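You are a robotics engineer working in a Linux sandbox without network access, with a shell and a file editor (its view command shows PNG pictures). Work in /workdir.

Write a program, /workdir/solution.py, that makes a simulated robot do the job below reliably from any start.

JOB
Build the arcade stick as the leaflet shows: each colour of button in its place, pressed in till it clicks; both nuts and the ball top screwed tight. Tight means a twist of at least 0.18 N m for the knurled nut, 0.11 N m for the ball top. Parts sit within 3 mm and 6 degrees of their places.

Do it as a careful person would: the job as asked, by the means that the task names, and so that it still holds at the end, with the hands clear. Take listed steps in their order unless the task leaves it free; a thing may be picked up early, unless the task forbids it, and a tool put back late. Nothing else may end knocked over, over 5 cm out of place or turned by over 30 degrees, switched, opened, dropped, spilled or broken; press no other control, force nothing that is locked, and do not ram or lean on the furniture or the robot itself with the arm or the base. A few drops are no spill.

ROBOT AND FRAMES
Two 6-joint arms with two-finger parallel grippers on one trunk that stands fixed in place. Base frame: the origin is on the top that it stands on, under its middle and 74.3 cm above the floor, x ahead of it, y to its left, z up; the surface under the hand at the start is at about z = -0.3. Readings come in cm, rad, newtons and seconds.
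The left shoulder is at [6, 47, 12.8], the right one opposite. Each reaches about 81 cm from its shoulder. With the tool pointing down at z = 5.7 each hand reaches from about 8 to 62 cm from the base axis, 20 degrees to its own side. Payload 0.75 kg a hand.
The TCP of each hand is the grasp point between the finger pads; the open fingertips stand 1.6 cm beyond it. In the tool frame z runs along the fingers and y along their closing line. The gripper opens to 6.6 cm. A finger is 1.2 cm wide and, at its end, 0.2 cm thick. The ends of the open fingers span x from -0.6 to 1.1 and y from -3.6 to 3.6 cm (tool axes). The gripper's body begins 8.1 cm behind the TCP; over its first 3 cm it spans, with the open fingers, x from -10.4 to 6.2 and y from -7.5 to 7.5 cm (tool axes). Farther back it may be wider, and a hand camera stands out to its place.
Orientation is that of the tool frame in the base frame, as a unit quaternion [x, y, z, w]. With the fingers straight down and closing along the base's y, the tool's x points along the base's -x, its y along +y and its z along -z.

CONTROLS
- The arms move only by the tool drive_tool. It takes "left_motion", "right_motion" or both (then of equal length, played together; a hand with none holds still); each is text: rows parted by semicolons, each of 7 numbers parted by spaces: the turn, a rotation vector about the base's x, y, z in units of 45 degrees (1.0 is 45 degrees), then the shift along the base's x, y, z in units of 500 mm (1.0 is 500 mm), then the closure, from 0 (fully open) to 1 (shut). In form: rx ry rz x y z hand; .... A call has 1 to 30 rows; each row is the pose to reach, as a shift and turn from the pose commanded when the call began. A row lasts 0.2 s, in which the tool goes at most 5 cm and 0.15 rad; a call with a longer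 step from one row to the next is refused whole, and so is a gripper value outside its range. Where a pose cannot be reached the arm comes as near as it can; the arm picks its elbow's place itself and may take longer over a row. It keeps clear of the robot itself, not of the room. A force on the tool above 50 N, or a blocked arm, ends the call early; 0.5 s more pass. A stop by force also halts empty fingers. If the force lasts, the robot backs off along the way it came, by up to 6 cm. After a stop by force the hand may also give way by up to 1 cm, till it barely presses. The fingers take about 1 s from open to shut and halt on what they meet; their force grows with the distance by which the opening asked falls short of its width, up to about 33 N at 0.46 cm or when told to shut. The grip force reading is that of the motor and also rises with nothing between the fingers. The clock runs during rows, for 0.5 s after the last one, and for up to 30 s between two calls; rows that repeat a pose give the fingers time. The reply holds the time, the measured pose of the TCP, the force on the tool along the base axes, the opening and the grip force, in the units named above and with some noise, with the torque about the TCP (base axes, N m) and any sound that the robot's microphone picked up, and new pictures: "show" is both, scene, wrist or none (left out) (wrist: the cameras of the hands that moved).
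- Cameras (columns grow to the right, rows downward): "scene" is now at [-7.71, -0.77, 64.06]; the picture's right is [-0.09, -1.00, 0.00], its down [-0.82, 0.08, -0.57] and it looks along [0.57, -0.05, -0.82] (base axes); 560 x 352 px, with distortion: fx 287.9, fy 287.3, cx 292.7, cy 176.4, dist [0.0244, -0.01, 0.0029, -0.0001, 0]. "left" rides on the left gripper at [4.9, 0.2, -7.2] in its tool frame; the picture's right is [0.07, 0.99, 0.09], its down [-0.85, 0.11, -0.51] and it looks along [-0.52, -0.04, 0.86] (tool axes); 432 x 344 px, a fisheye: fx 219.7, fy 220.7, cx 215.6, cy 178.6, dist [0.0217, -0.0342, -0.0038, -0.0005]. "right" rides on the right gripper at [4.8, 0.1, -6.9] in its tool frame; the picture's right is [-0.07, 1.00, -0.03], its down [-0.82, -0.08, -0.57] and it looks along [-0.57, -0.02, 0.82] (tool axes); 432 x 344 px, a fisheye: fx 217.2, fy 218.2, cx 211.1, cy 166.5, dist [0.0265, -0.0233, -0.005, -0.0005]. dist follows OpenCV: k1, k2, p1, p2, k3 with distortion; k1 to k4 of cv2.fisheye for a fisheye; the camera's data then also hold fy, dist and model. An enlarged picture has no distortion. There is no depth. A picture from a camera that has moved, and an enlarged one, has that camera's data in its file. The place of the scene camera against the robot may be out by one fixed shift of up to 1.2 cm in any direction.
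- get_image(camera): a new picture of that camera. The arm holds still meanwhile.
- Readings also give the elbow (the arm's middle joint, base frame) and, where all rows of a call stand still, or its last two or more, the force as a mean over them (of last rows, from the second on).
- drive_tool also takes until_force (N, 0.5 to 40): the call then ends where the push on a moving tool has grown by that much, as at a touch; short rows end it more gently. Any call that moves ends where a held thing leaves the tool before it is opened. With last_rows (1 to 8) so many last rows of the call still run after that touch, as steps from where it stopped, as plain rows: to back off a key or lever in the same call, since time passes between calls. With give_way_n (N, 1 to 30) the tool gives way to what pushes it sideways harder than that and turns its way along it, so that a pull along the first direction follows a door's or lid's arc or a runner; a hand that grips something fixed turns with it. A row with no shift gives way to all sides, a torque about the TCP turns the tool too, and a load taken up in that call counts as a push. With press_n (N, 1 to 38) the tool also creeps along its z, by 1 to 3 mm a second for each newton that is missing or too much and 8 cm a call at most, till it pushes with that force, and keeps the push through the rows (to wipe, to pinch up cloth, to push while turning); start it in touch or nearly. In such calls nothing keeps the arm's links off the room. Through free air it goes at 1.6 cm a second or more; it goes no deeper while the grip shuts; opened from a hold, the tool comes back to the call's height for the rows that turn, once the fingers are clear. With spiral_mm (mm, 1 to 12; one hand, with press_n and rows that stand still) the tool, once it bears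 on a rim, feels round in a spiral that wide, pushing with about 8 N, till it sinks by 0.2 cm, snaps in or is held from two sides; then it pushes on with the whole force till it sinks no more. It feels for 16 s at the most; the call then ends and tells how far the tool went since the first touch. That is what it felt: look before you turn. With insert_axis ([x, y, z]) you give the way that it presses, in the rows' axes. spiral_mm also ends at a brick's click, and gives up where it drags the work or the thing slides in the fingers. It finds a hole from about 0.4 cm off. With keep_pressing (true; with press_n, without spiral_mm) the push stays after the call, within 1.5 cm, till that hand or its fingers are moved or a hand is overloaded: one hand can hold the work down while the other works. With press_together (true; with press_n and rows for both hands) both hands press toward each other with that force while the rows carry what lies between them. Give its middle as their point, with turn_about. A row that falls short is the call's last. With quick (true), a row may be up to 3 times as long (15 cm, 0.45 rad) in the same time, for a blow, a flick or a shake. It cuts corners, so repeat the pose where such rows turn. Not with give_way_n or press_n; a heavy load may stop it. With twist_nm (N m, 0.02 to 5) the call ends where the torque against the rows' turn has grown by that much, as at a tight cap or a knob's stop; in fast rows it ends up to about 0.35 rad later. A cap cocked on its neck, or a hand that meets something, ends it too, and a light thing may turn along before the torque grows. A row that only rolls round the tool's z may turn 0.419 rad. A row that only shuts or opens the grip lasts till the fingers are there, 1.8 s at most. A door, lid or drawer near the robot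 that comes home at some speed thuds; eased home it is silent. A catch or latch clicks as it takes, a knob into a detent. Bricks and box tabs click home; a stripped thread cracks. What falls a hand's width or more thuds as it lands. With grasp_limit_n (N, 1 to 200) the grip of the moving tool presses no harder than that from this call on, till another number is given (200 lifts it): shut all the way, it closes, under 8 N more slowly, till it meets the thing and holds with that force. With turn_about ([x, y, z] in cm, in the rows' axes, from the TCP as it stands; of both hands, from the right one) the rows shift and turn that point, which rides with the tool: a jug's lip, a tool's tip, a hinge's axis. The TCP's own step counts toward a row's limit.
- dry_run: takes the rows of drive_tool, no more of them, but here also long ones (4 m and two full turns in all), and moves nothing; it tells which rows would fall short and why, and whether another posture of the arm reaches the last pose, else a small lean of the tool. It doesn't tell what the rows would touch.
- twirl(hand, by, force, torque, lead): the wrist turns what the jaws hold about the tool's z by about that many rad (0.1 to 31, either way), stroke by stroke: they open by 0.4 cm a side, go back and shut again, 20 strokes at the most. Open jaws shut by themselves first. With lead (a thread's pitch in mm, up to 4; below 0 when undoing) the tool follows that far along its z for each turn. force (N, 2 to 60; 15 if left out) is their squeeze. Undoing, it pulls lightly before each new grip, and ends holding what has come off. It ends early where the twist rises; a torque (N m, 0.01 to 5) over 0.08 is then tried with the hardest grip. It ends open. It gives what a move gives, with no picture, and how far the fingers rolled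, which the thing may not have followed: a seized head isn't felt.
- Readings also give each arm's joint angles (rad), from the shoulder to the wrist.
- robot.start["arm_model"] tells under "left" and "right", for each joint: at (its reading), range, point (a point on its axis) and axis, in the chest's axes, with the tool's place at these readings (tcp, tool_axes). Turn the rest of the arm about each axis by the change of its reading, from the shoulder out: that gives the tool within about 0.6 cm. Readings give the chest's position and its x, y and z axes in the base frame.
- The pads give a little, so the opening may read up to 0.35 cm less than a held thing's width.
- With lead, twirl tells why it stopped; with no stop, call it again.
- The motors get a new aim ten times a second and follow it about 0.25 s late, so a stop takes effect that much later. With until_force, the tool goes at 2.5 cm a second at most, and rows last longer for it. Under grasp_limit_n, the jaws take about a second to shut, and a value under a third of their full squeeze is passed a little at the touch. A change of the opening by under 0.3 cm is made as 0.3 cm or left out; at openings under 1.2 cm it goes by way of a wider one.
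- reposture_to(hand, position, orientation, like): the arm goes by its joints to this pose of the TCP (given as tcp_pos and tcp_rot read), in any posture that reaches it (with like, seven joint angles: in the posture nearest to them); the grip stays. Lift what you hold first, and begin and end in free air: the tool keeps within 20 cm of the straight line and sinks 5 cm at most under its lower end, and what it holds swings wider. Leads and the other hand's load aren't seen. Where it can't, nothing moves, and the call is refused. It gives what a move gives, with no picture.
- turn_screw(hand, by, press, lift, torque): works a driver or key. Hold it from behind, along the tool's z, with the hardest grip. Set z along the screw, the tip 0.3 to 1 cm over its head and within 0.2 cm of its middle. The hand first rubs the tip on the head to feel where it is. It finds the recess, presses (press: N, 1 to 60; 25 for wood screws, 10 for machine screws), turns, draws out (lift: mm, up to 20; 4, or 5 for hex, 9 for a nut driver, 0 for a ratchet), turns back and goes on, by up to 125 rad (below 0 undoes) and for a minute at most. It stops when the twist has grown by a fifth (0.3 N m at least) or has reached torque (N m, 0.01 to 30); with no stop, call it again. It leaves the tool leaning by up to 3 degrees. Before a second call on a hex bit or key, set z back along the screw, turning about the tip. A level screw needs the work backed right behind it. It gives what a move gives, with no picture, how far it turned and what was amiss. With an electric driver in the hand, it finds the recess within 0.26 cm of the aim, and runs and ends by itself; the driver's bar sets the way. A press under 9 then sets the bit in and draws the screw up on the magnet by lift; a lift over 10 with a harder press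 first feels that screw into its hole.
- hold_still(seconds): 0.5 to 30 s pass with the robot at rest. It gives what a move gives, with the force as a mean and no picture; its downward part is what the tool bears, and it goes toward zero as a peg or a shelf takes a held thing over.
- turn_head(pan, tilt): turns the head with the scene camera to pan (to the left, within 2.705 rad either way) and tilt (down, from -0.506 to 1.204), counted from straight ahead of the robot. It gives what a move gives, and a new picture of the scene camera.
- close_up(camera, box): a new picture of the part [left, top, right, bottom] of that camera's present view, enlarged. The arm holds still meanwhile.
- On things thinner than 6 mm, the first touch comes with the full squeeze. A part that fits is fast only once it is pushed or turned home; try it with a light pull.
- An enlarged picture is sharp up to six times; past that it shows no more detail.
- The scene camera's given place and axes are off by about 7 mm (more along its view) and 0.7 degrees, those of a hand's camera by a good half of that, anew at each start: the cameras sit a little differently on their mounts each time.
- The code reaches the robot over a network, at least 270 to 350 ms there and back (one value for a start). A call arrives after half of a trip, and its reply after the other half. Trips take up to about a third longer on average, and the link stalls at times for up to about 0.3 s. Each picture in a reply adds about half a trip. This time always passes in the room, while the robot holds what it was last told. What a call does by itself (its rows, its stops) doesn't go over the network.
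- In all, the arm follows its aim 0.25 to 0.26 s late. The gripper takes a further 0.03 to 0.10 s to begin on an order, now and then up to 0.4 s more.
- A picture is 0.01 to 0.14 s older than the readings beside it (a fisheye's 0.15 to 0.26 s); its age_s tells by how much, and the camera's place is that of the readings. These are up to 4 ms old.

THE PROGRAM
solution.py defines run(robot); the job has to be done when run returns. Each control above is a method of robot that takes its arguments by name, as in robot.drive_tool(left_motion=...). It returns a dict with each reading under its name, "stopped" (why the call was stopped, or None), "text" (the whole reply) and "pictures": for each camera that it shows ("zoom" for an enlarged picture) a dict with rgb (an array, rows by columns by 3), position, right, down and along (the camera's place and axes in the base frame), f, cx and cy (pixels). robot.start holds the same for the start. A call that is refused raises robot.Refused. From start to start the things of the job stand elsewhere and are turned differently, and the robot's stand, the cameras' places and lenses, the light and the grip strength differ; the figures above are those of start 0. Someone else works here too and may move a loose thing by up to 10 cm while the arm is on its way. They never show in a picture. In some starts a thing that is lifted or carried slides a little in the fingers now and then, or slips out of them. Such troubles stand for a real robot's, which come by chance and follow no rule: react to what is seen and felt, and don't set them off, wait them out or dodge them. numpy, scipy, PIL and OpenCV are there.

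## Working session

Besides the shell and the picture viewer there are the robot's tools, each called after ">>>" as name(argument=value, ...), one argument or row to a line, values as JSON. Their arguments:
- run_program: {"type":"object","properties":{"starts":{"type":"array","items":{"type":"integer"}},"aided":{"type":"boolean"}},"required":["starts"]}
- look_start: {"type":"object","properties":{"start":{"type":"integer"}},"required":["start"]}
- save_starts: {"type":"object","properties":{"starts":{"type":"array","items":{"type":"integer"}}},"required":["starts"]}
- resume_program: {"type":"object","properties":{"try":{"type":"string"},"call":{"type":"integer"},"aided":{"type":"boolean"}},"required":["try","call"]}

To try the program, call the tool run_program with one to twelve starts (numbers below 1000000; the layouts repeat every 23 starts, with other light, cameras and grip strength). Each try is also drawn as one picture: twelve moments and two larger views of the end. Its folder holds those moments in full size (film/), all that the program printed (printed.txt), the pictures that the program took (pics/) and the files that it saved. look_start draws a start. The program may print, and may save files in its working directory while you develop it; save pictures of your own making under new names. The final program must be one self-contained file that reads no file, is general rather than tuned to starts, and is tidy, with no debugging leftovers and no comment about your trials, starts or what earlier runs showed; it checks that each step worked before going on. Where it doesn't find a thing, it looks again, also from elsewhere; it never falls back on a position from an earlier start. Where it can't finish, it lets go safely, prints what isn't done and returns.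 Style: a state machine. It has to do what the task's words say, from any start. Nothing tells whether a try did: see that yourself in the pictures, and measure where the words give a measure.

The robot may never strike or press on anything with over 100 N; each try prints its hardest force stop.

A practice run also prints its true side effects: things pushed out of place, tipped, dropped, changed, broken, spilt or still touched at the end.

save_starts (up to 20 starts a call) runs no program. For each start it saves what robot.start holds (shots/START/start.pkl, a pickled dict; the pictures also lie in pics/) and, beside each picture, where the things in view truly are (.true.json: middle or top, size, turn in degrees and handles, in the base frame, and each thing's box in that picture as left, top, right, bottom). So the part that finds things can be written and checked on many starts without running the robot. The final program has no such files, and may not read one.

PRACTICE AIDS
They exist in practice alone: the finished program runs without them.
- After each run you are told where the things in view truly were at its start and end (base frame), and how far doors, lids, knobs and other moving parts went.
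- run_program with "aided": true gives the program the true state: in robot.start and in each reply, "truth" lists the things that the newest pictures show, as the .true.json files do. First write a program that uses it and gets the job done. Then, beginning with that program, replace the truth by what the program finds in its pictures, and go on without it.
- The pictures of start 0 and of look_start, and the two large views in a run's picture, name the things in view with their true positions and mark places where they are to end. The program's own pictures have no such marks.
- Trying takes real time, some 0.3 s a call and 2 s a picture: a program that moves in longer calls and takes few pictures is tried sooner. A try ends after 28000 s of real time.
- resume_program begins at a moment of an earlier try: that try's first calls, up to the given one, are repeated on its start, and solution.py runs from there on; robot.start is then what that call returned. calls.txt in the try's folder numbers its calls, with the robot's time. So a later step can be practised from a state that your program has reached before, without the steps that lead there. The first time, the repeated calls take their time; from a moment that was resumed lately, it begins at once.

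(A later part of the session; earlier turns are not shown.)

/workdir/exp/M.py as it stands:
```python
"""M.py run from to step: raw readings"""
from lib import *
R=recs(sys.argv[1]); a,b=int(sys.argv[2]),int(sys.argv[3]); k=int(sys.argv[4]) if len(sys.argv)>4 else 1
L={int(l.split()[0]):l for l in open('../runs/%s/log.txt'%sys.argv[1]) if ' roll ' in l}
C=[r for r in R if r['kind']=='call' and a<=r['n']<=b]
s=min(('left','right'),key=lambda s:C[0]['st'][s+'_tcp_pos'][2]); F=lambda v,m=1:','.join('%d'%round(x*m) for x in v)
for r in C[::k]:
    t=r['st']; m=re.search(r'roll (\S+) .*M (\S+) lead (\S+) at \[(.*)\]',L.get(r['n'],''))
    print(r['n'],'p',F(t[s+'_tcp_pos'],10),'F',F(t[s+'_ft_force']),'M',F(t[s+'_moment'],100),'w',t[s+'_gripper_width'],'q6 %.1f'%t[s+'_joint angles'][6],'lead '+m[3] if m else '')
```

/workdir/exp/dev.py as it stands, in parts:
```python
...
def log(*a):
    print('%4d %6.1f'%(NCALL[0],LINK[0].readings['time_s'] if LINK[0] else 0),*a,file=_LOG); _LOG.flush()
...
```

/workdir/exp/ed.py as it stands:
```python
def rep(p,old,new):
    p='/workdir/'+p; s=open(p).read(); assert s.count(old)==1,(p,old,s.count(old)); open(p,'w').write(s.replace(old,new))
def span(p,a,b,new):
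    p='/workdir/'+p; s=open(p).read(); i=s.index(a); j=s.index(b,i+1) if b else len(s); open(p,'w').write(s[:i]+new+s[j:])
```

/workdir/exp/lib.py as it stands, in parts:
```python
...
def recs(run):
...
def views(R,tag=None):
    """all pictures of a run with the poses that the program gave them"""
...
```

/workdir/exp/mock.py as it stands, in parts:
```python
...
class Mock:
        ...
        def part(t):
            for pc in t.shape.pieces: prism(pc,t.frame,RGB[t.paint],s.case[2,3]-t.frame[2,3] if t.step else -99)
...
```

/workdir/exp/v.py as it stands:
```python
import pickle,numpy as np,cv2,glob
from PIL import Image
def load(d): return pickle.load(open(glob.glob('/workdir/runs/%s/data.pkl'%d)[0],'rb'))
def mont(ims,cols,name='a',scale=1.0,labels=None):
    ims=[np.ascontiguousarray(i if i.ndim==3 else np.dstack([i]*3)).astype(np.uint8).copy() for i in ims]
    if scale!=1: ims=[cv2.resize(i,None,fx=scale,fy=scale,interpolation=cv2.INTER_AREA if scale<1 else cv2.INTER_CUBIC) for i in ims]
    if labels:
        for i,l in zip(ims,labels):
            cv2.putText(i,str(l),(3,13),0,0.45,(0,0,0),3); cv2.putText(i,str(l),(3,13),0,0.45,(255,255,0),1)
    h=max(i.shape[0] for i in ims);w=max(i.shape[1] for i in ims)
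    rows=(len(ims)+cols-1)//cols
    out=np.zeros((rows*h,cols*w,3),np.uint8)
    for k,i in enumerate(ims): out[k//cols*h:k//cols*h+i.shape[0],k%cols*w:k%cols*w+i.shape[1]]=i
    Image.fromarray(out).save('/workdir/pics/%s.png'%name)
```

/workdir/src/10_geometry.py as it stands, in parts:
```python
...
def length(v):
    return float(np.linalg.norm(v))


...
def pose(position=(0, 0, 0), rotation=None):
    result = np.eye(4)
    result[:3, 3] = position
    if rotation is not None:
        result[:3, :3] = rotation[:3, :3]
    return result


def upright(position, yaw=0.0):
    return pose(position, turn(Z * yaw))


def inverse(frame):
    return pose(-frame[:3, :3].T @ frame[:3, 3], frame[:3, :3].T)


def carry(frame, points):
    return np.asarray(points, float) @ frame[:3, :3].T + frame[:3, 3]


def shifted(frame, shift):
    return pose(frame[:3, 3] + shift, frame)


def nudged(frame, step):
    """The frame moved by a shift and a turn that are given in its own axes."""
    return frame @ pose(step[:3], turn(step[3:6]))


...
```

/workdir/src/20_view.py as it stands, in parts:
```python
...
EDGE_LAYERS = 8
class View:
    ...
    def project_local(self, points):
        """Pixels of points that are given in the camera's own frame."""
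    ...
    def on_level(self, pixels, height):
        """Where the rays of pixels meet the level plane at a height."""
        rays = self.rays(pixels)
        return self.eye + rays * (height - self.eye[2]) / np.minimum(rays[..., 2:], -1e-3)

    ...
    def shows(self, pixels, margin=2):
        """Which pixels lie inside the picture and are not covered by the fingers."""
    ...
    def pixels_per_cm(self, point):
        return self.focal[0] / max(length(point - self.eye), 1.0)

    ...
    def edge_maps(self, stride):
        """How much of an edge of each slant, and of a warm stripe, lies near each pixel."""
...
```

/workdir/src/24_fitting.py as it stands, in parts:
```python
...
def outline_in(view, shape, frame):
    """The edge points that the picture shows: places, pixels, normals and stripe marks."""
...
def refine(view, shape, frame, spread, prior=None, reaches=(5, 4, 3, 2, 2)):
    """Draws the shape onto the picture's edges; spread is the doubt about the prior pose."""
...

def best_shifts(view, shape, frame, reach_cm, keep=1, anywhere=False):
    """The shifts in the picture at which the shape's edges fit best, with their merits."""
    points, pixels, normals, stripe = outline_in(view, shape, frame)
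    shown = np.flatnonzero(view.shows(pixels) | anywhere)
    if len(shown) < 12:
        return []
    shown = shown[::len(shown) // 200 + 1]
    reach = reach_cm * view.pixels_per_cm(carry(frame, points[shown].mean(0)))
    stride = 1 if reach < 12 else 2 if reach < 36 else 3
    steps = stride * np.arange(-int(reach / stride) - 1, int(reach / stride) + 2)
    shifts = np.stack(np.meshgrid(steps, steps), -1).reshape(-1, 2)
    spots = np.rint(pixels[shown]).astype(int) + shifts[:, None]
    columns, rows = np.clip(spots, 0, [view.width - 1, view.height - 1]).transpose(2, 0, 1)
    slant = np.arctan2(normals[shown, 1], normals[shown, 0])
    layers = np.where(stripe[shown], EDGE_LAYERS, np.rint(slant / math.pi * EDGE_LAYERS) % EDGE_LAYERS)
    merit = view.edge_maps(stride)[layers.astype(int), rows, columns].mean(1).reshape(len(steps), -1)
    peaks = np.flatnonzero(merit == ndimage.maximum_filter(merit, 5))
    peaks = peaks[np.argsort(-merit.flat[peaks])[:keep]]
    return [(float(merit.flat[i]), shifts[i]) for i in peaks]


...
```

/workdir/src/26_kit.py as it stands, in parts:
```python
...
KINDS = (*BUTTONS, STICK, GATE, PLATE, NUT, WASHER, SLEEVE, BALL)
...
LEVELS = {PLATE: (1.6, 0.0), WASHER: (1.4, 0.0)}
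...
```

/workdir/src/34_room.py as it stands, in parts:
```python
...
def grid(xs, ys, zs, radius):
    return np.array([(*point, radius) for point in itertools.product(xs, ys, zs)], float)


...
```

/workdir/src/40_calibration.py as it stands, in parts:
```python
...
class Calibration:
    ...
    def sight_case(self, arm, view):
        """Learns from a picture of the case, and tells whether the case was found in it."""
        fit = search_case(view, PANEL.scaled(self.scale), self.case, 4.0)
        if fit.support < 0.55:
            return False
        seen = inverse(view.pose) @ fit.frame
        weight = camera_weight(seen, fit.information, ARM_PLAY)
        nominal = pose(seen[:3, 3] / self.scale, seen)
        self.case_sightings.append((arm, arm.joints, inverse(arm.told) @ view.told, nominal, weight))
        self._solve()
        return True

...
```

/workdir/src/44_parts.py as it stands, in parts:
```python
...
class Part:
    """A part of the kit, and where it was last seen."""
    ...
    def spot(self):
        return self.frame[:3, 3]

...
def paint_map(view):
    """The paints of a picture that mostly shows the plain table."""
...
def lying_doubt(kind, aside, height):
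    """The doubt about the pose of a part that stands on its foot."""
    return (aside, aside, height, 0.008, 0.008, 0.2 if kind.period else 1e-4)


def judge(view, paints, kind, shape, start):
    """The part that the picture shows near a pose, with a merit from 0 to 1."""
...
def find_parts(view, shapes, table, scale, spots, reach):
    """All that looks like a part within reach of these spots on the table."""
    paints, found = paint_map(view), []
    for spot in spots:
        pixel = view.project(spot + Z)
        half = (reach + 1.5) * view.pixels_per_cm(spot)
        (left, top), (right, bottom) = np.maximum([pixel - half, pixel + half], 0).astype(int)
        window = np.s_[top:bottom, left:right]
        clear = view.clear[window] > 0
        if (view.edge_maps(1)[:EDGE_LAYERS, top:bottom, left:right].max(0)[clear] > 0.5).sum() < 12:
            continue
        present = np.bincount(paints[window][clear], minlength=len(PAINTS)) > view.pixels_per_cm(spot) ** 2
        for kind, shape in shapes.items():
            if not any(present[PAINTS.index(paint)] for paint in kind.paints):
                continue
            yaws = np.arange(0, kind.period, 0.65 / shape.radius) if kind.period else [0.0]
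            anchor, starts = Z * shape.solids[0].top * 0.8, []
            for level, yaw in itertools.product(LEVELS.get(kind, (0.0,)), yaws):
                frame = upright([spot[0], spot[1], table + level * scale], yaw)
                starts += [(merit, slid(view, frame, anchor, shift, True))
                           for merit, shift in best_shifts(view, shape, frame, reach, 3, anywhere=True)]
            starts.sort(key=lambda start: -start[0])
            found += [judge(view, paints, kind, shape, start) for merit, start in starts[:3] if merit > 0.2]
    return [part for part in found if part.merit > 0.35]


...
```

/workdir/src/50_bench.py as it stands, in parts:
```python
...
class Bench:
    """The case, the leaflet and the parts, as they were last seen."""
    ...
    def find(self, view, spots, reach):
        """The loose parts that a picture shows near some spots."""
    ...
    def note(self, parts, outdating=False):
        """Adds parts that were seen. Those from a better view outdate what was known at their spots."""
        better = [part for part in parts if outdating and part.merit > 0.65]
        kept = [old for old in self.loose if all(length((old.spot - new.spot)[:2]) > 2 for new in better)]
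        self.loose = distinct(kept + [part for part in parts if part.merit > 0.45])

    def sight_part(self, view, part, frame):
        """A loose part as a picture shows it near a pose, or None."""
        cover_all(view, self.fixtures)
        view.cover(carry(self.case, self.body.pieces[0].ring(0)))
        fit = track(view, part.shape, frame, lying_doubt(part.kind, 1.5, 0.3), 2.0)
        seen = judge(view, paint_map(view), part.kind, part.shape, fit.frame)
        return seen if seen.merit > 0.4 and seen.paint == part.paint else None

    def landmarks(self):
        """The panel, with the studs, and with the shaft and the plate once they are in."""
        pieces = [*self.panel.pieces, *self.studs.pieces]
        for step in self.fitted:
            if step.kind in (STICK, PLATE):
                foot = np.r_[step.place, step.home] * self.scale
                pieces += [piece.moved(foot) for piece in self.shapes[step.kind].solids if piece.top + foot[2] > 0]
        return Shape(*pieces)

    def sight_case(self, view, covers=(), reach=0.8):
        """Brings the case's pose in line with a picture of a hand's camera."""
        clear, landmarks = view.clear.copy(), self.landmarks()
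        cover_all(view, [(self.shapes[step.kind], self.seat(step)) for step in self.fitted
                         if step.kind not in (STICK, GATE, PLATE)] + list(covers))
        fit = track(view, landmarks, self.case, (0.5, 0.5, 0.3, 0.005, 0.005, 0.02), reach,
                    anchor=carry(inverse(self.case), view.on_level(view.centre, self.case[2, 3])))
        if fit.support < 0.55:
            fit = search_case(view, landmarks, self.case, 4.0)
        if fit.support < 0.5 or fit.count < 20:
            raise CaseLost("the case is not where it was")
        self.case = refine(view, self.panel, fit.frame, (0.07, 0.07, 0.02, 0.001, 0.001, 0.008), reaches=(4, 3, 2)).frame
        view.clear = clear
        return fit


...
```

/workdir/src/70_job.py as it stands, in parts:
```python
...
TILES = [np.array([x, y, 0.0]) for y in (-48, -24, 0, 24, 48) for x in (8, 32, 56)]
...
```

View /workdir/pics/a.png

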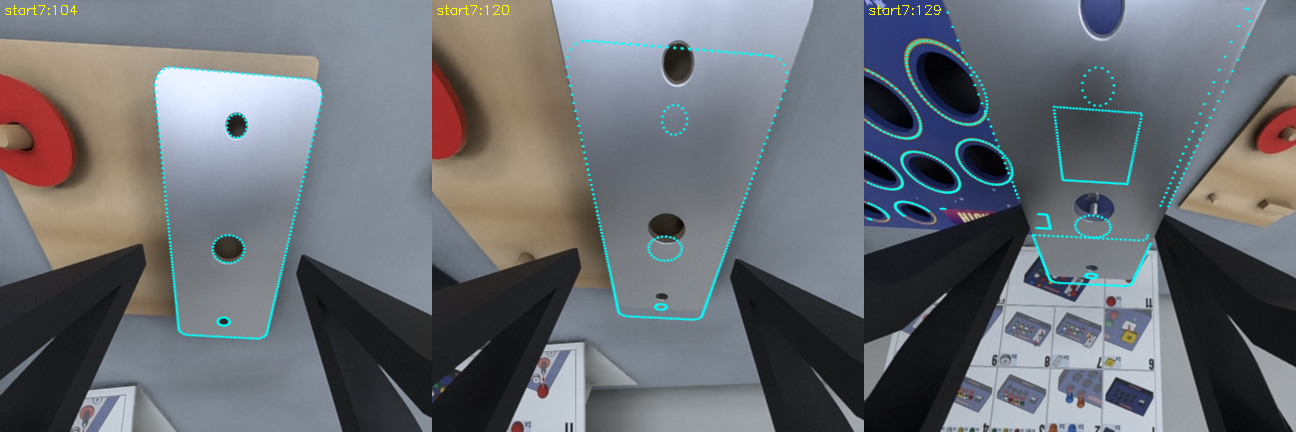

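```bash
cd /workdir/exp && python3 M.py 024_start10 422 427; sed -n '425,426p' ../runs/024_start10/calls.txt | cut -c1-300; cd ..; cat src/42_case.py src/20_view.py; grep -n "best_shifts\|slid(\|track(" src/*.py | grep -v "^src/24"; cat exp/dev.py
```

```text
422 p 381,11,126 F 4,4,4 M -26,18,1 w 3.6 q6 -0.0 
423 p 380,11,124 F -4,-7,0 M 9,-1,0 w 3.6 q6 -0.0 
424 p 380,11,124 F -5,-7,2 M 9,5,-5 w 3.6 q6 -0.0 
425 p 381,9,123 F -9,-14,1 M 35,-4,-68 w 3.54 q6 -0.6 lead 47
426 p 382,10,122 F 4,6,5 M -24,21,-1 w 4.55 q6 -0.6 
427 p 381,10,143 F -6,-10,-3 M 16,-7,-1 w 4.55 q6 -0.6 
425 831.8 s drive_tool
426 833.2 s drive_tool
# --------------------------------------------------------------------------
# Finding the case
# --------------------------------------------------------------------------

LOOSE = (1.5, 1.5, 1.5, 0.08, 0.08, 0.08)


def level_grid(xs, ys, height):
    """Points of a level plane as an image: columns go along x and rows along y."""
    x, y = np.meshgrid(xs, ys)
    return np.dstack([x, y, np.full_like(x, height)])


def blueness(rgb):
    return (rgb[..., 2] - (rgb[..., 0] + rgb[..., 1]) / 2) / (rgb.mean(-1) + 25)


def guess_case(view, height):
    """The case's rough pose and size, by the blue of its panel, in a whole scene picture."""
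    cell = 0.5
    plane = level_grid(np.arange(-10, 85, cell), np.arange(-60, 60, cell), height)
    pixels = view.project(plane)
    blue = blueness(view.sample(pixels))
    blue = np.clip(blue - np.median(blue), 0, 0.4) * view.shows(pixels)
    flat = level_grid(np.arange(-44, 45) * cell, np.arange(-44, 45) * cell, -0.5)
    best = (-1.0,)
    for yaw, scale in itertools.product(np.radians(np.arange(0, 360, 3)), (0.94, 1.0, 1.06)):
        local = flat @ turn(Z * yaw) / scale
        panel = (CASE_BODY.distance(local) < 0) & (CASE_OPENINGS.distance(local) > 0)
        match = cv2.matchTemplate(blue.astype(np.float32), panel.astype(np.float32), cv2.TM_CCOEFF_NORMED)
        _, merit, _, (column, row) = cv2.minMaxLoc(match)
        if merit > best[0]:
            best = (merit, upright(plane[row + 44, column + 44], yaw), scale)
    return best[1:]


def search_case(view, panel, frame, reach_cm):
    """Fits the panel from a pose that may be some centimetres and degrees off."""
    anchor = X * 4.0
    starts = []
    for yaw, farther in itertools.product((-0.06, -0.03, 0, 0.03, 0.06), (-0.04, 0, 0.04)):
        turned = shifted(nudged(frame, (0, 0, 0, 0, 0, yaw)), (carry(frame, anchor) - view.eye) * farther)
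        for merit, shift in best_shifts(view, panel, turned, reach_cm, keep=2):
            point = carry(turned, anchor)
            swung = turn_between(point - view.eye, view.rays(view.project(point) + shift))
            starts.append((merit, pose(view.eye, swung) @ shifted(turned, -view.eye)))
    starts.sort(key=lambda start: -start[0])
    best = Fit(frame, 0.0, 0, np.zeros((6, 6)))
    for _, start in starts[:6]:
        fit = refine(view, panel, start, LOOSE, reaches=(12, 10, 8, 6, 5, 4, 3, 2, 2))
        best = max(best, fit, key=lambda fit: fit.support)
        if best.support > 0.85:
            break
    return best
# --------------------------------------------------------------------------
# Pictures
# --------------------------------------------------------------------------

EDGE_LAYERS = 8


class View:
    """A picture with its lens and the pose from which it was taken."""

    def __init__(self, picture):
        self.rgb = np.asarray(picture["rgb"], np.float32)
        self.height, self.width = self.rgb.shape[:2]
        self.focal = np.array([picture["f"], picture.get("fy", picture["f"])], float)
        self.centre = np.array([picture["cx"], picture["cy"]], float) - 0.5
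        self.lens = picture.get("model")
        self.dist = np.asarray(picture.get("dist", ()), float)
        axes = np.column_stack([picture["right"], picture["down"], picture["along"]])
        self.told = pose(picture["position"], Rotation.from_matrix(axes).as_matrix())
        self.pose = self.told
        self.clear = np.ones((self.height, self.width), np.uint8)
        smooth = cv2.GaussianBlur(self.rgb, (0, 0), 0.8)
        self.slopes = [cv2.Sobel(smooth, cv2.CV_32F, *order, scale=0.125) for order in ((1, 0), (0, 1))]
        self.grain = max(1.2, 3.2 * float(np.percentile(np.linalg.norm(self.slopes[0], axis=2), 40)))
        self._edge_maps = {}

    def _fisheye_radius(self, angle):
        return angle * np.polyval([*self.dist[::-1], 1.0], angle**2)

    def _distort(self, flat):
        k1, k2, p1, p2, k3 = self.dist
        x, y = flat[..., 0], flat[..., 1]
        r2 = np.minimum(x * x + y * y, 2.5)
        gain = 1 + r2 * (k1 + r2 * (k2 + r2 * k3))
        return np.stack([x * gain + 2 * p1 * x * y + p2 * (r2 + 2 * x * x),
                         y * gain + 2 * p2 * x * y + p1 * (r2 + 2 * y * y)], -1)

    def project_local(self, points):
        """Pixels of points that are given in the camera's own frame."""
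        if self.lens == "fisheye":
            off = np.maximum(np.linalg.norm(points[..., :2], axis=-1), 1e-9)
            angle = np.minimum(np.arctan2(off, points[..., 2]), 1.4)
            flat = points[..., :2] * (self._fisheye_radius(angle) / off)[..., None]
        else:
            flat = points[..., :2] / np.maximum(points[..., 2:], 0.05)
            if self.lens:
                flat = self._distort(flat)
        return flat * self.focal + self.centre

    def project(self, points):
        return self.project_local(carry(inverse(self.pose), points))

    def rays(self, pixels):
        """Directions, in the base frame, in which pixels look."""
        seen = (np.asarray(pixels, float) - self.centre) / self.focal
        flat = seen
        if self.lens == "fisheye":
            radius = np.maximum(np.linalg.norm(seen, axis=-1, keepdims=True), 1e-9)
            angle = radius
            for _ in range(12):
                angle = np.minimum(angle + radius - self._fisheye_radius(angle), 1.4)
            flat = seen * np.tan(angle) / radius
        elif self.lens:
            for _ in range(6):
                flat = flat + seen - self._distort(flat)
        local = np.concatenate([flat, np.ones_like(flat[..., :1])], -1)
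        return unit(local) @ self.pose[:3, :3].T

    def on_level(self, pixels, height):
        """Where the rays of pixels meet the level plane at a height."""
        rays = self.rays(pixels)
        return self.eye + rays * (height - self.eye[2]) / np.minimum(rays[..., 2:], -1e-3)

    @property
    def eye(self):
        return self.pose[:3, 3]

    def sample(self, pixels, image=None):
        """Values of the picture, or of an image like it, on a 2-D grid of pixels."""
        grid = np.asarray(pixels, np.float32)
        source = self.rgb if image is None else image
        return cv2.remap(source, grid[..., 0], grid[..., 1], cv2.INTER_LINEAR,
                         borderMode=cv2.BORDER_REPLICATE)

    def shows(self, pixels, margin=2):
        """Which pixels lie inside the picture and are not covered by the fingers."""
        limit = np.array([self.width, self.height]) - 1
        inside = np.all((pixels >= margin) & (pixels <= limit - margin), -1)
        if self.lens == "fisheye":
            inside &= np.linalg.norm((pixels - self.centre) / self.focal, axis=-1) < 0.98
        index = np.clip(np.rint(pixels), 0, limit).astype(int)
        return inside & (self.clear[index[..., 1], index[..., 0]] > 0)

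    def pixels_per_cm(self, point):
        return self.focal[0] / max(length(point - self.eye), 1.0)

    def cover(self, points, border=3):
        """Marks the picture as covered by the convex body that has these points."""
        local = carry(inverse(self.pose), points)
        if local[:, 2].max() < 0.5:
            return
        local[:, 2] = np.maximum(local[:, 2], 0.5)
        hull = cv2.convexHull(np.rint(self.project_local(local)).astype(np.int32))
        cv2.fillConvexPoly(self.clear, hull, 0)
        cv2.polylines(self.clear, [hull], True, 0, 2 * border)
        self._edge_maps = {}

    def edge_maps(self, stride):
        """How much of an edge of each slant, and of a warm stripe, lies near each pixel."""
        if stride not in self._edge_maps:
            slants = np.arange(EDGE_LAYERS) * math.pi / EDGE_LAYERS
            across = np.array([np.linalg.norm(self.slopes[0] * math.cos(a) + self.slopes[1] * math.sin(a), axis=2)
                               for a in slants])
            edges = np.maximum(across - np.roll(across, EDGE_LAYERS // 2, axis=0), 0) / (across + 2 * self.grain)
            warm = self.rgb @ WARMTH
            stripes = np.clip((cv2.GaussianBlur(warm, (0, 0), 1.0) - cv2.GaussianBlur(warm, (0, 0), 4.0)) / 15, 0, 1)
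            clear = np.pad(self.clear[1:-1, 1:-1], 1)
            self._edge_maps[stride] = np.array([cv2.GaussianBlur(layer * clear, (0, 0), 0.6 * stride) * clear
                                                for layer in (*edges, stripes)])
        return self._edge_maps[stride]
src/40_calibration.py:45:        fit = max((track(view, Fingers(arm.opening), start, (0.5, 0.5, 0.5, 0.007, 0.007, 0.007), 0.8, False, Z)
src/42_case.py:43:        for merit, shift in best_shifts(view, panel, turned, reach_cm, keep=2):
src/44_parts.py:93:                starts += [(merit, slid(view, frame, anchor, shift, True))
src/44_parts.py:94:                           for merit, shift in best_shifts(view, shape, frame, reach, 3, anywhere=True)]
src/50_bench.py:64:        fit = track(view, part.shape, frame, lying_doubt(part.kind, 1.5, 0.3), 2.0)
src/50_bench.py:82:        fit = track(view, landmarks, self.case, (0.5, 0.5, 0.3, 0.005, 0.005, 0.02), reach,
src/62_handling.py:79:        fit = track(view, shape, self.held, (0.2, 0.1, 0.15, 0.015, 0.02, twist), 0.6, level=False)
# ---- development logging (appended only in test builds)
import pickle, time
np.set_printoptions(precision=2, suppress=True, linewidth=200)
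_LOG=open('log.txt','w'); _REC=open('rec.pkl','wb'); _T0=time.time(); TAG=['']; NCALL=[0]; LINK=[None]
def log(*a):
    print('%4d %6.1f'%(NCALL[0],LINK[0].readings['time_s'] if LINK[0] else 0),*a,file=_LOG); _LOG.flush()
def rec(kind,**k):
    pickle.dump(dict(kind=kind,n=NCALL[0],tag=TAG[0],**k),_REC); _REC.flush()
_call=Link.call
def _logged_call(self,control,**arguments):
    LINK[0]=self
    r=_call(self,control,**arguments); NCALL[0]+=1
    extra=[l for l in r['text'].split('\n') if l and not l.startswith(('left_','right_','chest','head','time_s','left joints','right joints')) and 'f, cx' not in l and not l.startswith('stops so far')]
    if extra: log('  >>',control,extra)
    rec('call',control=control,args={k:v for k,v in arguments.items() if 'motion' not in k},pics={c:{k:v for k,v in p.items() if k!='rgb'} for c,p in r['pictures'].items()},
        truth=r.get('truth') if r['pictures'] else None,st={k:v for k,v in self.readings.items() if k.startswith(('left_','right_','time'))})
    return r
Link.call=_logged_call
_follow=Arm.follow
def _logged_follow(self,path,*a,**o):
    q0=self.posture; s0=self.slack.copy(); r=_follow(self,path,*a,**o)
    rec('move',side=self.side,q0=q0,s0=s0,path=np.array(path),q1=self.posture,s1=self.slack.copy(),goal=self.chain.forward(path[-1]),got=self.tool)
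    return r
Arm.follow=_logged_follow
_place=Arm.place
def _logged_place(self,view):
    v=_place(self,view); rec('view',side=self.side,pose=v.pose,tool=self.tool,opening=self.opening); return v
Arm.place=_logged_place

_hplace=Head.place
def _logged_hplace(self,view):
    v=_hplace(self,view); rec('sview',pose=v.pose); return v
Head.place=_logged_hplace
```

```bash
cd /workdir/exp && python3 M.py 024_start10 324 329; cat > g33.py <<'E'
"""height of the TCP through the strokes: after settle, grip, first roll, last roll, open, back"""
from lib import *
for run in sys.argv[1:]:
    R=recs(run); C={r['n']:r for r in R if r['kind']=='call'}
    L=[(int(l.split()[0]),l.split()) for l in open('../runs/%s/log.txt'%run) if ' roll ' in l and C[int(l.split()[0])]['tag']=='screw']
    ns={n for n,l in L if float(l[3])>0}; out=''
    for n,l in L:
        if float(l[3])>0 and n-1 not in ns:
            e=n
            while e+1 in ns: e+=1
            s=min(('left','right'),key=lambda s:C[n]['st'][s+'_tcp_pos'][2]); z=lambda k:C[k]['st'][s+'_tcp_pos'][2]*10
            z0=float(' '.join(l).split(']')[0].split()[-1])-z(n)
            out+=' |'+' '.join('%.0f'%(z(k)+z0) for k in (n-2,n-1,n,e,e+1,e+2))
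    print(run,out)
E
python3 g33.py 024_start10 024_start2 024_start4
```

```text
324 p 324,9,102 F 2,-3,4 M 28,8,-1 w 4.21 q6 2.3 
325 p 324,9,102 F 2,-3,4 M 28,8,-1 w 4.21 q6 2.3 
326 p 326,7,74 F 2,-4,4 M 31,9,7 w 4.21 q6 2.3 
327 p 324,8,71 F 0,-4,4 M -2,-1,-2 w 2.35 q6 2.3 
328 p 324,8,71 F 2,-1,-1 M -11,-34,6 w 2.35 q6 1.9 lead 1
329 p 324,8,71 F 0,0,-6 M 24,-3,-1 w 2.35 q6 1.5 lead 4
024_start10  |10 10 10 10 12 16 |7 7 7 7 8 12 |9 7 7 8 8 15 |9 9 9 9 7 12 |10 11 11 10 10 16 |9 9 9 9 9 17 |11 10 10 9 9 7 |8 8 8 8 8 38 |8 4 4 4 5 36 |49 48 48 47 47 48 |49 49 49 48 49 47 |48 48 47 46 46 47 |48 48 48 48 47 50 |47 46 46 46 46 47 |47 47 47 49 49 49 |51 51 51 52 51 52 |49 48 48 50 50 93
024_start2  |10 8 8 8 8 7 |7 7 7 6 6 6 |7 7 6 6 6 7 |8 8 8 7 7 7 |7 7 7 7 7 7 |7 9 9 8 8 9 |7 7 7 7 7 37 |8 6 6 6 6 6 |7 7 7 7 7 7 |7 7 7 6 6 6 |8 9 9 8 8 8 |8 8 8 8 8 8 |8 9 9 9 9 9 |9 9 9 8 8 36 |44 44 44 44 44 44 |44 45 45 44 44 44 |44 44 44 44 44 44 |45 45 46 46 46 46 |44 44 44 44 44 44 |44 44 44 44 44 45 |46 46 46 47 47 87
024_start4  |6 6 6 6 6 7 |7 7 7 7 7 7 |7 7 7 7 7 8 |7 6 6 6 7 9 |8 8 8 10 10 13 |6 6 6 7 9 10 |6 6 5 6 6 7 |7 7 7 7 7 33 |8 8 8 7 8 9 |8 8 8 7 7 6 |8 8 8 7 8 7 |6 5 5 5 5 6 |6 6 7 7 7 8 |8 8 8 8 8 9 |6 6 6 8 8 10 |5 5 6 6 7 33 |42 40 40 40 40 40 |40 41 41 40 40 40 |41 41 41 41 41 41 |41 41 41 41 41 41 |41 41 41 41 41 41 |40 40 41 41 41 42 |42 42 42 42 42 42 |42 42 42 42 42 82
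```

```bash
cd /workdir && cp -r src /tmp/src_024 && cat exp/lib.py exp/ed.py && sed -n 38,52p src/40_calibration.py && cat src/22_shapes.py | sed -n 1,163p
```

```text
import glob,sys
PIXEL_ORIGIN=0.0
for f in sorted(glob.glob('/workdir/src/*.py')):
    exec(compile(open(f).read(),f,'exec'),globals())
from v import *
np.set_printoptions(precision=2, suppress=True, linewidth=170)
def tool_of(st,h): return pose(st[h+'_tcp_pos'],Rotation.from_quat(st[h+'_tcp_rot']).as_matrix())
def overlay(v,items,k=1,crop=None,dim=True):
    im=np.clip(v.rgb,0,255).astype('u1').copy()
    if dim: im[v.clear==0]=im[v.clear==0]*0.7+np.array([0,40,0])
    im=cv2.resize(im,None,fx=k,fy=k,interpolation=cv2.INTER_CUBIC); A=[]
    for sh,fr in items:
        _,px,_,_=outline_in(v,sh,fr); px=px[v.shows(px)]; A.append(px)
        for p in px: cv2.circle(im,tuple(np.rint(((p+.5)*k-.5)*16).astype(int).tolist()),10,(0,255,255),-1,cv2.LINE_AA,4)
    if crop and len(A[0]):
        c=(A[0].min(0)+A[0].max(0))/2*k; r=int((A[0].max(0)-A[0].min(0)).max()*.62*k)
        im=cv2.resize(cv2.getRectSubPix(im,(2*r,2*r),tuple(map(float,c))),(crop,crop),interpolation=cv2.INTER_AREA)
    return im
def geofit(make,x0,obs,sig,reaches=(5,4,3,2,2)):
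    """obs: list of [view, frame, scale, spread, prior]; fits the shape parameters over all views (Schur on the poses)"""
    x=np.array(x0,float); n=len(x)
    for reach in reaches:
        H=np.diag(1/np.broadcast_to(sig,n)**2.); g=-H@(x-x0); base=make(x); var=[make(x+1e-3*e) for e in np.eye(n)]
        for o in obs:
            v,fr,s,spread,prior=o[:5]; sh=base.scaled(s) if s else base
            o[1]=fr=refine(v,sh,fr,spread,prior,(reach,reach)).frame
            P,px,nm,stp=outline_in(v,sh,fr); ok=v.shows(px); P,px,nm,stp=P[ok],px[ok],nm[ok],stp[ok]
            if len(P)<12: continue
            miss,cl=edge_offsets(v,px,nm,stp,reach,v.pixels_per_cm(carry(fr,P.mean(0))))
            Jp=((np.array([v.project(carry(nudged(fr,e),P)) for e in 1e-4*np.eye(6)])-px)*nm).sum(2).T/1e-4
            Jx=[]
            for b in var:
                _,q,_,_=outline_in(v,b.scaled(s) if s else b,fr); d=px[:,None]-q[None]; j=(d**2).sum(2).argmin(1); e=q[j]-px
                Jx.append(np.where(np.linalg.norm(e,axis=1)<.2,(e*nm).sum(1),0)/1e-3)
            Jx=np.array(Jx).T; w=cl/(1+(miss/(.5*reach))**2)**2; S=np.diag(1/np.array(spread,float)**2)
            A=Jp.T@(Jp*w[:,None])+S; B=Jx.T@(Jp*w[:,None]); Ai=np.linalg.inv(A)
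            H=H+Jx.T@(Jx*w[:,None])-B@Ai@B.T; g=g+Jx.T@(w*miss)-B@Ai@(Jp.T@(w*miss)-S@step_between(prior,fr))
        x=x+np.linalg.solve(H,g)
    return x,np.sqrt(np.diag(np.linalg.inv(H)))
def recs(run):
    d=glob.glob('/workdir/runs/%s'%run)[0]; out=[]
    with open(d+'/rec.pkl','rb') as f:
        while True:
            try: out.append(pickle.load(f))
            except Exception: break
    files=sorted(glob.glob(d+'/pics/*_zoom.png'),key=lambda f:int(f.split('/')[-1].split('_')[0])); files=iter(files[-sum(r['kind']=='call' and 'zoom' in r['pics'] for r in out):])
    for r in out:
        r['dir']=d
        if r['kind']=='call' and 'zoom' in r['pics']: r['file']=next(files,None)
    return out
def view_of(r,cam='zoom'):
    p=dict(r['pics'][cam]); p['rgb']=np.array(Image.open(r['file']).convert('RGB')); return View(p)
def views(R,tag=None):
    """all pictures of a run with the poses that the program gave them"""
    sp={r['n']:r['pose'] for r in R[::-1] if r['kind']=='sview'}
    placed={r['n']:r for r in R if r['kind']=='view'}; fix=[r['fix'] for r in R if r['kind']=='cal']; out=[]
    for r in R:
        if r['kind']=='call' and 'zoom' in r['pics'] and (tag is None or r['tag'].startswith(tag)):
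            v=view_of(r); v.r=r; v.n=r['n']; v.tag=r['tag']
            if r['n'] in placed:
                p=placed[r['n']]; v.pose=p['pose']; v.tool=p['tool']; v.opening=p['opening']; v.side=p['side']
                for f in Fingers(p['opening']).both(Fingers.BODY): v.cover(carry(p['tool'],f))
            elif r['n'] in sp: v.pose=sp[r['n']]
            elif fix: v.pose=fix[0]@v.told
            out.append(v)
    return out
import os
if os.path.exists('/workdir/pics/a.png') and not os.environ.get('KEEP'): os.remove('/workdir/pics/a.png')
def scene_pics(d): return [np.array(Image.open(f).convert('RGB')) for f in sorted(glob.glob(d+'/pics/*_scene.png'))]
def rep(p,old,new):
    p='/workdir/'+p; s=open(p).read(); assert s.count(old)==1,(p,old,s.count(old)); open(p,'w').write(s.replace(old,new))
def span(p,a,b,new):
    p='/workdir/'+p; s=open(p).read(); i=s.index(a); j=s.index(b,i+1) if b else len(s); open(p,'w').write(s[:i]+new+s[j:])
        return True

    def sight_fingers(self, arm):
        """Learns how a camera sits on its hand from a picture of the fingers."""
        view = arm.look(half_angle=0.52)
        view.clear[:] = 1
        starts = [shifted(arm.tool, view.pose[:3, 2] * farther) for farther in (-0.6, -0.3, 0, 0.3, 0.6)]
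        fit = max((track(view, Fingers(arm.opening), start, (0.5, 0.5, 0.5, 0.007, 0.007, 0.007), 0.8, False, Z)
                   for start in starts), key=lambda fit: fit.support)
        seen = inverse(view.pose) @ fit.frame
        weight = camera_weight(seen, fit.information, FINGER_PLAY)
        self.finger_sightings.append((arm, inverse(arm.told) @ view.told, inverse(seen), weight))
        self._solve()

    def weed(self):
# --------------------------------------------------------------------------
# Shapes: the edges that a thing shows to a camera
# --------------------------------------------------------------------------

EDGE_SPACING = 0.2


class Prism:
    """An upright prism on a rounded rectangle; a bore or a print only has its upper rim."""

    def __init__(self, half, bottom, top, corner=None, at=(0.0, 0.0), solid=True, stripe=False):
        self.half = np.broadcast_to(np.array(half, float), 2)
        self.corner = self.half[0] if corner is None else corner
        self.bottom, self.top, self.at = bottom, top, np.array(at, float)
        self.solid, self.stripe = solid, stripe
        self.rim, self.along = self._outline()

    def _outline(self):
        core = self.half - self.corner
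        arcs = []
        for quarter, signs in enumerate([(1, 1), (-1, 1), (-1, -1), (1, -1)]):
            angles = (quarter + np.linspace(0, 0.999, 16)) * math.pi / 2
            arcs.append(core * signs + self.corner * np.c_[np.cos(angles), np.sin(angles)])
        loop = np.vstack(arcs + [arcs[0][:1]])
        run = np.r_[0, np.cumsum(np.linalg.norm(np.diff(loop, axis=0), axis=1))]
        count = int(np.clip(run[-1] / EDGE_SPACING, 16, 200))
        stops = (np.arange(count) + 0.5) * run[-1] / count

        def at(distances):
            return np.c_[np.interp(distances, run, loop[:, 0]), np.interp(distances, run, loop[:, 1])]

        return at(stops) + self.at, unit(at(stops + 0.02) - at(stops - 0.02))

    def scaled(self, scale):
        return Prism(self.half * scale, self.bottom * scale, self.top * scale, self.corner * scale,
                     self.at * scale, self.solid, self.stripe)

    def moved(self, shift):
        return Prism(self.half, self.bottom + shift[2], self.top + shift[2], self.corner,
                     self.at + shift[:2], self.solid, self.stripe)

    def ring(self, height):
        return np.c_[self.rim, np.full(len(self.rim), height)]

    def hull(self):
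        return np.vstack([self.ring(self.bottom), self.ring(self.top)])

    def _flat_distance(self, points):
        over = np.abs(points[..., :2] - self.at) - (self.half - self.corner)
        return np.linalg.norm(np.maximum(over, 0), axis=-1) + np.minimum(over.max(-1), 0) - self.corner

    def distance(self, points):
        aside = self._flat_distance(points)
        above = np.maximum(points[..., 2] - self.top, self.bottom - points[..., 2])
        outside = np.hypot(np.maximum(aside, 0), np.maximum(above, 0))
        return outside + np.minimum(np.maximum(aside, above), 0)

    def edges(self, eye):
        """Points on the rims and on the upright outlines, with their directions."""
        along = np.c_[self.along, np.zeros(len(self.rim))]
        if not self.solid:
            return self.ring(self.top), along
        points, directions = [self.hull()], [along, along]
        facing = np.cross(along, eye - self.ring(0))[:, 2]
        heights = np.arange(self.bottom + EDGE_SPACING, self.top - EDGE_SPACING / 2, EDGE_SPACING)
        for i in np.flatnonzero(facing * np.roll(facing, 1) < 0):
            share = facing[i] / (facing[i] - facing[i - 1])
            foot = self.rim[i] + share * (self.rim[i - 1] - self.rim[i])
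            points.append(np.c_[np.tile(foot, (len(heights), 1)), heights])
            directions.append(np.tile(Z, (len(heights), 1)))
        return np.vstack(points), np.vstack(directions)

    def hides(self, points, eye):
        levels = np.array([[self.bottom], [self.top]]) - points[:, 2]
        enter, leave = np.clip(np.sort(levels / (eye[2] - points[:, 2] + 1e-9), axis=0), 0, 1)
        leave = np.minimum(leave, enter + 2 * length(self.half) / length(eye))
        shares = enter[:, None] + (leave - enter)[:, None] * np.linspace(0.03, 1, 9)
        inside = self._flat_distance(points[:, None] + shares[..., None] * (eye - points)[:, None])
        return (leave - enter > 1e-5) & (inside.min(1) < -0.005)


class Sphere:
    """A ball whose middle lies at a height on the upright axis."""

    solid, stripe = True, False

    def __init__(self, radius, height):
        self.radius, self.middle = radius, Z * height
        self.half, self.top = np.array([radius, radius]), height + radius

    def scaled(self, scale):
        return Sphere(self.radius * scale, self.middle[2] * scale)

    def hull(self):
        heights, angles = np.linspace(-1, 1, 120), np.arange(120) * 2.39996
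        spread = np.sqrt(1 - heights**2)
        return self.middle + self.radius * np.c_[spread * np.cos(angles), spread * np.sin(angles), heights]

    def distance(self, points):
        return np.linalg.norm(points - self.middle, axis=-1) - self.radius

    def edges(self, eye):
        sine = min(self.radius / length(eye - self.middle), 0.99)
        facing = turn_between(Z, eye - self.middle)
        angles = np.linspace(0, 2 * math.pi, 64, endpoint=False)
        circle = np.c_[np.cos(angles), np.sin(angles), np.zeros(64)]
        points = self.radius * (circle * math.sqrt(1 - sine**2) + Z * sine)
        return self.middle + points @ facing.T, np.cross(Z, circle) @ facing.T

    def hides(self, points, eye):
        return np.zeros(len(points), bool)


class Shape:
    """A thing made of prisms and spheres."""

    def __init__(self, *pieces):
        self.pieces = pieces
        self.solids = [piece for piece in pieces if piece.solid]
        self.height = max(piece.top for piece in pieces)
        self.radius = max(np.linalg.norm(piece.hull()[:, :2], axis=1).max() for piece in pieces)
        self.core = max(piece.half.min() for piece in pieces)

    def scaled(self, scale):
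        return Shape(*(piece.scaled(scale) for piece in self.pieces))

    def distance(self, points):
        return np.min([piece.distance(points) for piece in self.solids], axis=0)

    def edges(self, eye):
        """Visible edge points, their directions, and which of them are printed stripes."""
        found = [piece.edges(eye) for piece in self.pieces]
        points, along = (np.vstack(arrays) for arrays in zip(*found))
        stripe = np.repeat([piece.stripe for piece in self.pieces], [len(f[0]) for f in found])
        hidden = np.zeros(len(points), bool)
        for piece in self.solids:
            hidden |= piece.hides(points, eye)
        return points[~hidden], along[~hidden], stripe[~hidden]


class Fingers:
    """The two fingers in the tool frame, at a given opening."""

    # Points of one finger: x, the distance outward from its gripping face, z.
    LINES = np.array([[[0.65, 0.0, 1.60], [-0.20, 0.0, 1.60]],
                      [[-0.52, 0.14, 1.51], [-0.93, 0.14, -1.39]],
                      [[0.85, 0.14, 1.51], [1.43, 1.44, -1.39]]])
    BODY = np.array([[0.85, 0.0, 1.6], [-0.4, 0.0, 1.6], [0.85, 0.12, 1.6], [-0.4, 0.12, 1.6],
                     [3.1, 0.0, -4.3], [-1.1, 0.0, -4.3], [3.1, 2.1, -4.3], [-1.1, 2.1, -4.3],
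                     [3.1, 0.0, -6.5], [-1.1, 0.0, -6.5], [3.1, 2.1, -6.5], [-1.1, 2.1, -6.5]])

    def __init__(self, opening):
        self.opening = opening

    def both(self, points):
        return [(points + Y * self.opening / 2) * [1, side, 1] for side in (1, -1)]

    def edges(self, eye):
        counts = (10, 24, 24)
        points = np.vstack([np.linspace(a, b, n) for (a, b), n in zip(self.LINES, counts)])
        along = np.repeat(unit(self.LINES[:, 1] - self.LINES[:, 0]), counts, axis=0)
        points = np.vstack(self.both(points))
        return points, np.vstack([along, along * [1, -1, 1]]), np.zeros(len(points), bool)
```

```bash
cd /workdir/exp && cat > _e.py <<'E'
from ed import *
span('src/24_fitting.py','def best_shifts',None,'''def likely_poses(view, shape, frame, reach, keep, anywhere=False):
    """The places within reach, in the plane of its foot, where the shape's edges fit best, with their merits."""
    points, pixels, normals, stripe = outline_in(view, shape, frame)
    shown = np.flatnonzero(view.shows(pixels) | anywhere)
    if len(shown) < 12:
        return []
    shown = shown[::len(shown) // 160 + 1]
    scale = view.pixels_per_cm(carry(frame, points[shown].mean(0)))
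    stride = 1 if reach * scale < 12 else 2 if reach * scale < 36 else 3
    count = int(reach * scale / stride) + 1
    steps = np.arange(-count, count + 1) * stride / scale
    shifts = np.stack(np.meshgrid(steps, steps, 0.0), -1).reshape(-1, 3)
    to_camera = inverse(view.pose) @ frame
    spots = view.project_local(carry(to_camera, points[shown]) + (shifts @ to_camera[:3, :3].T)[:, None])
    columns, rows = np.clip(spots + 0.5, 0, [view.width - 1, view.height - 1]).astype(int).transpose(2, 0, 1)
    slant = np.arctan2(normals[shown, 1], normals[shown, 0])
    layers = np.where(stripe[shown], EDGE_LAYERS, np.rint(slant / math.pi * EDGE_LAYERS) % EDGE_LAYERS)
    merit = view.edge_maps(stride)[layers.astype(int), rows, columns].mean(1).reshape(len(steps), -1)
    peaks = np.flatnonzero(merit == ndimage.maximum_filter(merit, 5))
    peaks = peaks[np.argsort(-merit.flat[peaks])[:keep]]
    return [(float(merit.flat[i]), frame @ pose(shifts[i])) for i in peaks]


def track(view, shape, frame, spread, reach):
    """Finds the shape near where it is expected."""
    starts = [frame] + [start for _, start in likely_poses(view, shape, frame, reach, 2)]
    return max((refine(view, shape, start, spread, frame) for start in starts), key=lambda fit: fit.support)
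''')
rep('src/40_calibration.py',', 0.8, False, Z)',', 0.8)')
span('src/42_case.py','    anchor = X * 4.0','    starts.sort','''    starts = []
    for yaw, farther in itertools.product((-0.06, -0.03, 0, 0.03, 0.06), (-0.04, 0, 0.04)):
        turned = shifted(nudged(frame, (0, 0, 0, 0, 0, yaw)), (carry(frame, 4.0 * X) - view.eye) * farther)
        starts += likely_poses(view, panel, turned, reach, 2)
''')
rep('src/42_case.py','frame, reach_cm):','frame, reach):')
span('src/44_parts.py','            anchor, starts = Z','            starts.sort','''            starts = []
            for level, yaw in itertools.product(LEVELS.get(kind, (0.0,)), yaws):
                frame = upright([spot[0], spot[1], table + level * scale], yaw)
                starts += likely_poses(view, shape, frame, reach, 3, anywhere=True)
''')
span('src/50_bench.py','        fit = track(view, landmarks','        if fit.support < 0.55','''        fit = track(view, landmarks, self.case, (0.5, 0.5, 0.3, 0.005, 0.005, 0.02), 0.8)
''')
rep('src/50_bench.py','covers=(), reach=0.8)','covers=())')
span('src/50_bench.py','        fit = track(view, part.shape','    def landmarks','''        paints, fit = paint_map(view), track(view, part.shape, frame, lying_doubt(part.kind, 1.5, 0.3), 2.0)
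        seen = [judge(view, paints, part.kind, part.shape, fit.frame)]
        if seen[0].merit < 0.75:
            seen += find_parts(view, {part.kind: part.shape}, self.table, self.scale, [frame[:3, 3]], 2.5)
        return max((other for other in seen if other.merit > 0.5 and other.paint == part.paint),
                   key=lambda other: other.merit, default=None)

''')
rep('src/62_handling.py','''        fit = track(view, shape, self.held, (0.2, 0.1, 0.15, 0.015, 0.02, twist), 0.6, level=False)
''','''        fit = track(view, shape, self.held, (0.2, 0.1, 0.15, 0.015, 0.02, twist), 0.6)
        if fit.support < 0.65:
            slid = track(view, shape, self.held, (0.8, 0.1, 0.4, 0.015, 0.06, twist), 1.6)
            fit = slid if slid.support > fit.support + 0.15 else fit
''')
E
python3 _e.py; cat > g34.py <<'E'
"""replays hover sightings and tile searches of runs with the present code"""
from lib import *
import time
for run in sys.argv[2:]:
    R=recs(run); cal=[r for r in R if r['kind']=='cal'][0]
    class A: pass
    arms=[A(),A()]; arms[0].foot=np.array([6,47,0.]); arms[1].foot=np.array([6,-47,0.])
    b=Bench(arms,cal['case'],cal['scale']); snaps=[r for r in R if r['kind']=='snap']; out=[]; t0=time.time()
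    if sys.argv[1]=='hover':
        for r in R:
            if r['kind']=='fit' and r['what']=='hover':
                v=views([q for q in R if q['n']==r['n']])[0]; s=[q for q in snaps if q['n']<=r['n']][-1]
                nm,paint,fr,_=min((l for l in s['loose'] if l[0]==r['name']),key=lambda l:length((l[2]-r['frame'])[:2,3])); k=[k for k in KINDS if k.name==nm][0]
                p=b.sight_part(v,Part(k,paint,b.shapes[k],fr),fr)
                out.append('%s:%s'%(nm[:3],p and '%d/%.0f'%(100*p.merit,10*length((p.frame-r['frame'])[:2,3]))))
    else:
        V=views([q for q in R if q['tag']=='survey']); V=[v for v in V if v.r['args']['box'][2]-v.r['args']['box'][0]>95]
        for v in V:
            tile=min(TILES,key=lambda t:length(t[:2]-v.on_level(np.array([v.width,v.height])/2,0)[:2]))
            b.note(b.find(v,tile+grid((-8,0,8),(-8,0,8),(0,),0)[:,:3],4.5))
        ref=snaps[0]['loose']; out=[len(V),len(b.loose),len(ref),'missing',[l[0] for l in ref if not any(length((p.frame-l[2])[:2,3])<1.5 for p in b.loose)],'mean %.2f'%np.mean([p.merit for p in b.loose])]
    print(run,'%.0fs'%(time.time()-t0),*out)
E
ls -d ../runs/019* | tr '\n' ' '; nproc; (python3 g34.py hover 024_start7 024_start4 019_start5 019_start0 019_start3 019_start8 > /tmp/a.txt & python3 g34.py tiles 024_start7 024_start4 024_start2 024_start10 019_start8; wait; cat /tmp/a.txt)
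```

```text
../runs/019_start0 ../runs/019_start1 ../runs/019_start10 ../runs/019_start11 ../runs/019_start2 ../runs/019_start4 ../runs/019_start5 ../runs/019_start7 ../runs/019_start8 ../runs/019_start9 2
Still running in the background as job /tmp/bash_jobs.1000/87697b484011 (pid 7139).Traceback (most recent call last):
  File "/workdir/exp/g34.py", line 5, in <module>
    R=recs(run); cal=[r for r in R if r['kind']=='cal'][0]
  File "/workdir/exp/lib.py", line 41, in recs
    d=glob.glob('/workdir/runs/%s'%run)[0]; out=[]
      ~~~~~~~~~~~~~~~~~~~~~~~~~~~~~~~~~^^^
IndexError: list index out of range
```

```bash
cd /workdir; J=/tmp/bash_jobs.1000/87697b484011; cat $J/stdout; cat $J/rc; cat /tmp/a.txt; ps aux | grep g34 | head -3; grep -c likely_poses src/*.py | grep -v ':0'
```

```text
../runs/019_start0 ../runs/019_start1 ../runs/019_start10 ../runs/019_start11 ../runs/019_start2 ../runs/019_start4 ../runs/019_start5 ../runs/019_start7 ../runs/019_start8 ../runs/019_start9 2
024_start7 0s joy:87/0 mou:98/0 mou:98/13
024_start4 1s joy:None joy:85/0 mou:99/0 knu:80/0 knu:87/0 dus:88/0 sha:100/0 bal:100/0
019_start5 3s sma:79/0 sma:82/0 lar:76/0 lar:84/0 lar:None lar:75/0 lar:84/0 lar:85/0 lar:92/0 lar:98/0 lar:77/0 lar:78/0 joy:82/0 squ:100/0 mou:90/0 knu:77/0 knu:68/0 dus:84/0 sha:87/0 bal:100/0
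019_start0 2s sma:79/0 sma:90/0 lar:82/0 lar:82/0 lar:85/0 lar:83/0 lar:84/0 lar:83/0 lar:82/0 lar:80/0 joy:91/0 joy:79/0 joy:88/0 squ:98/0 mou:83/0 mou:88/0
agent     7177  0.0  0.0   4320  2692 ?        S    04:24   0:00 grep g34
src/24_fitting.py:2
src/42_case.py:1
src/44_parts.py:1cat: /tmp/bash_jobs.1000/87697b484011/rc: No such file or directory
```

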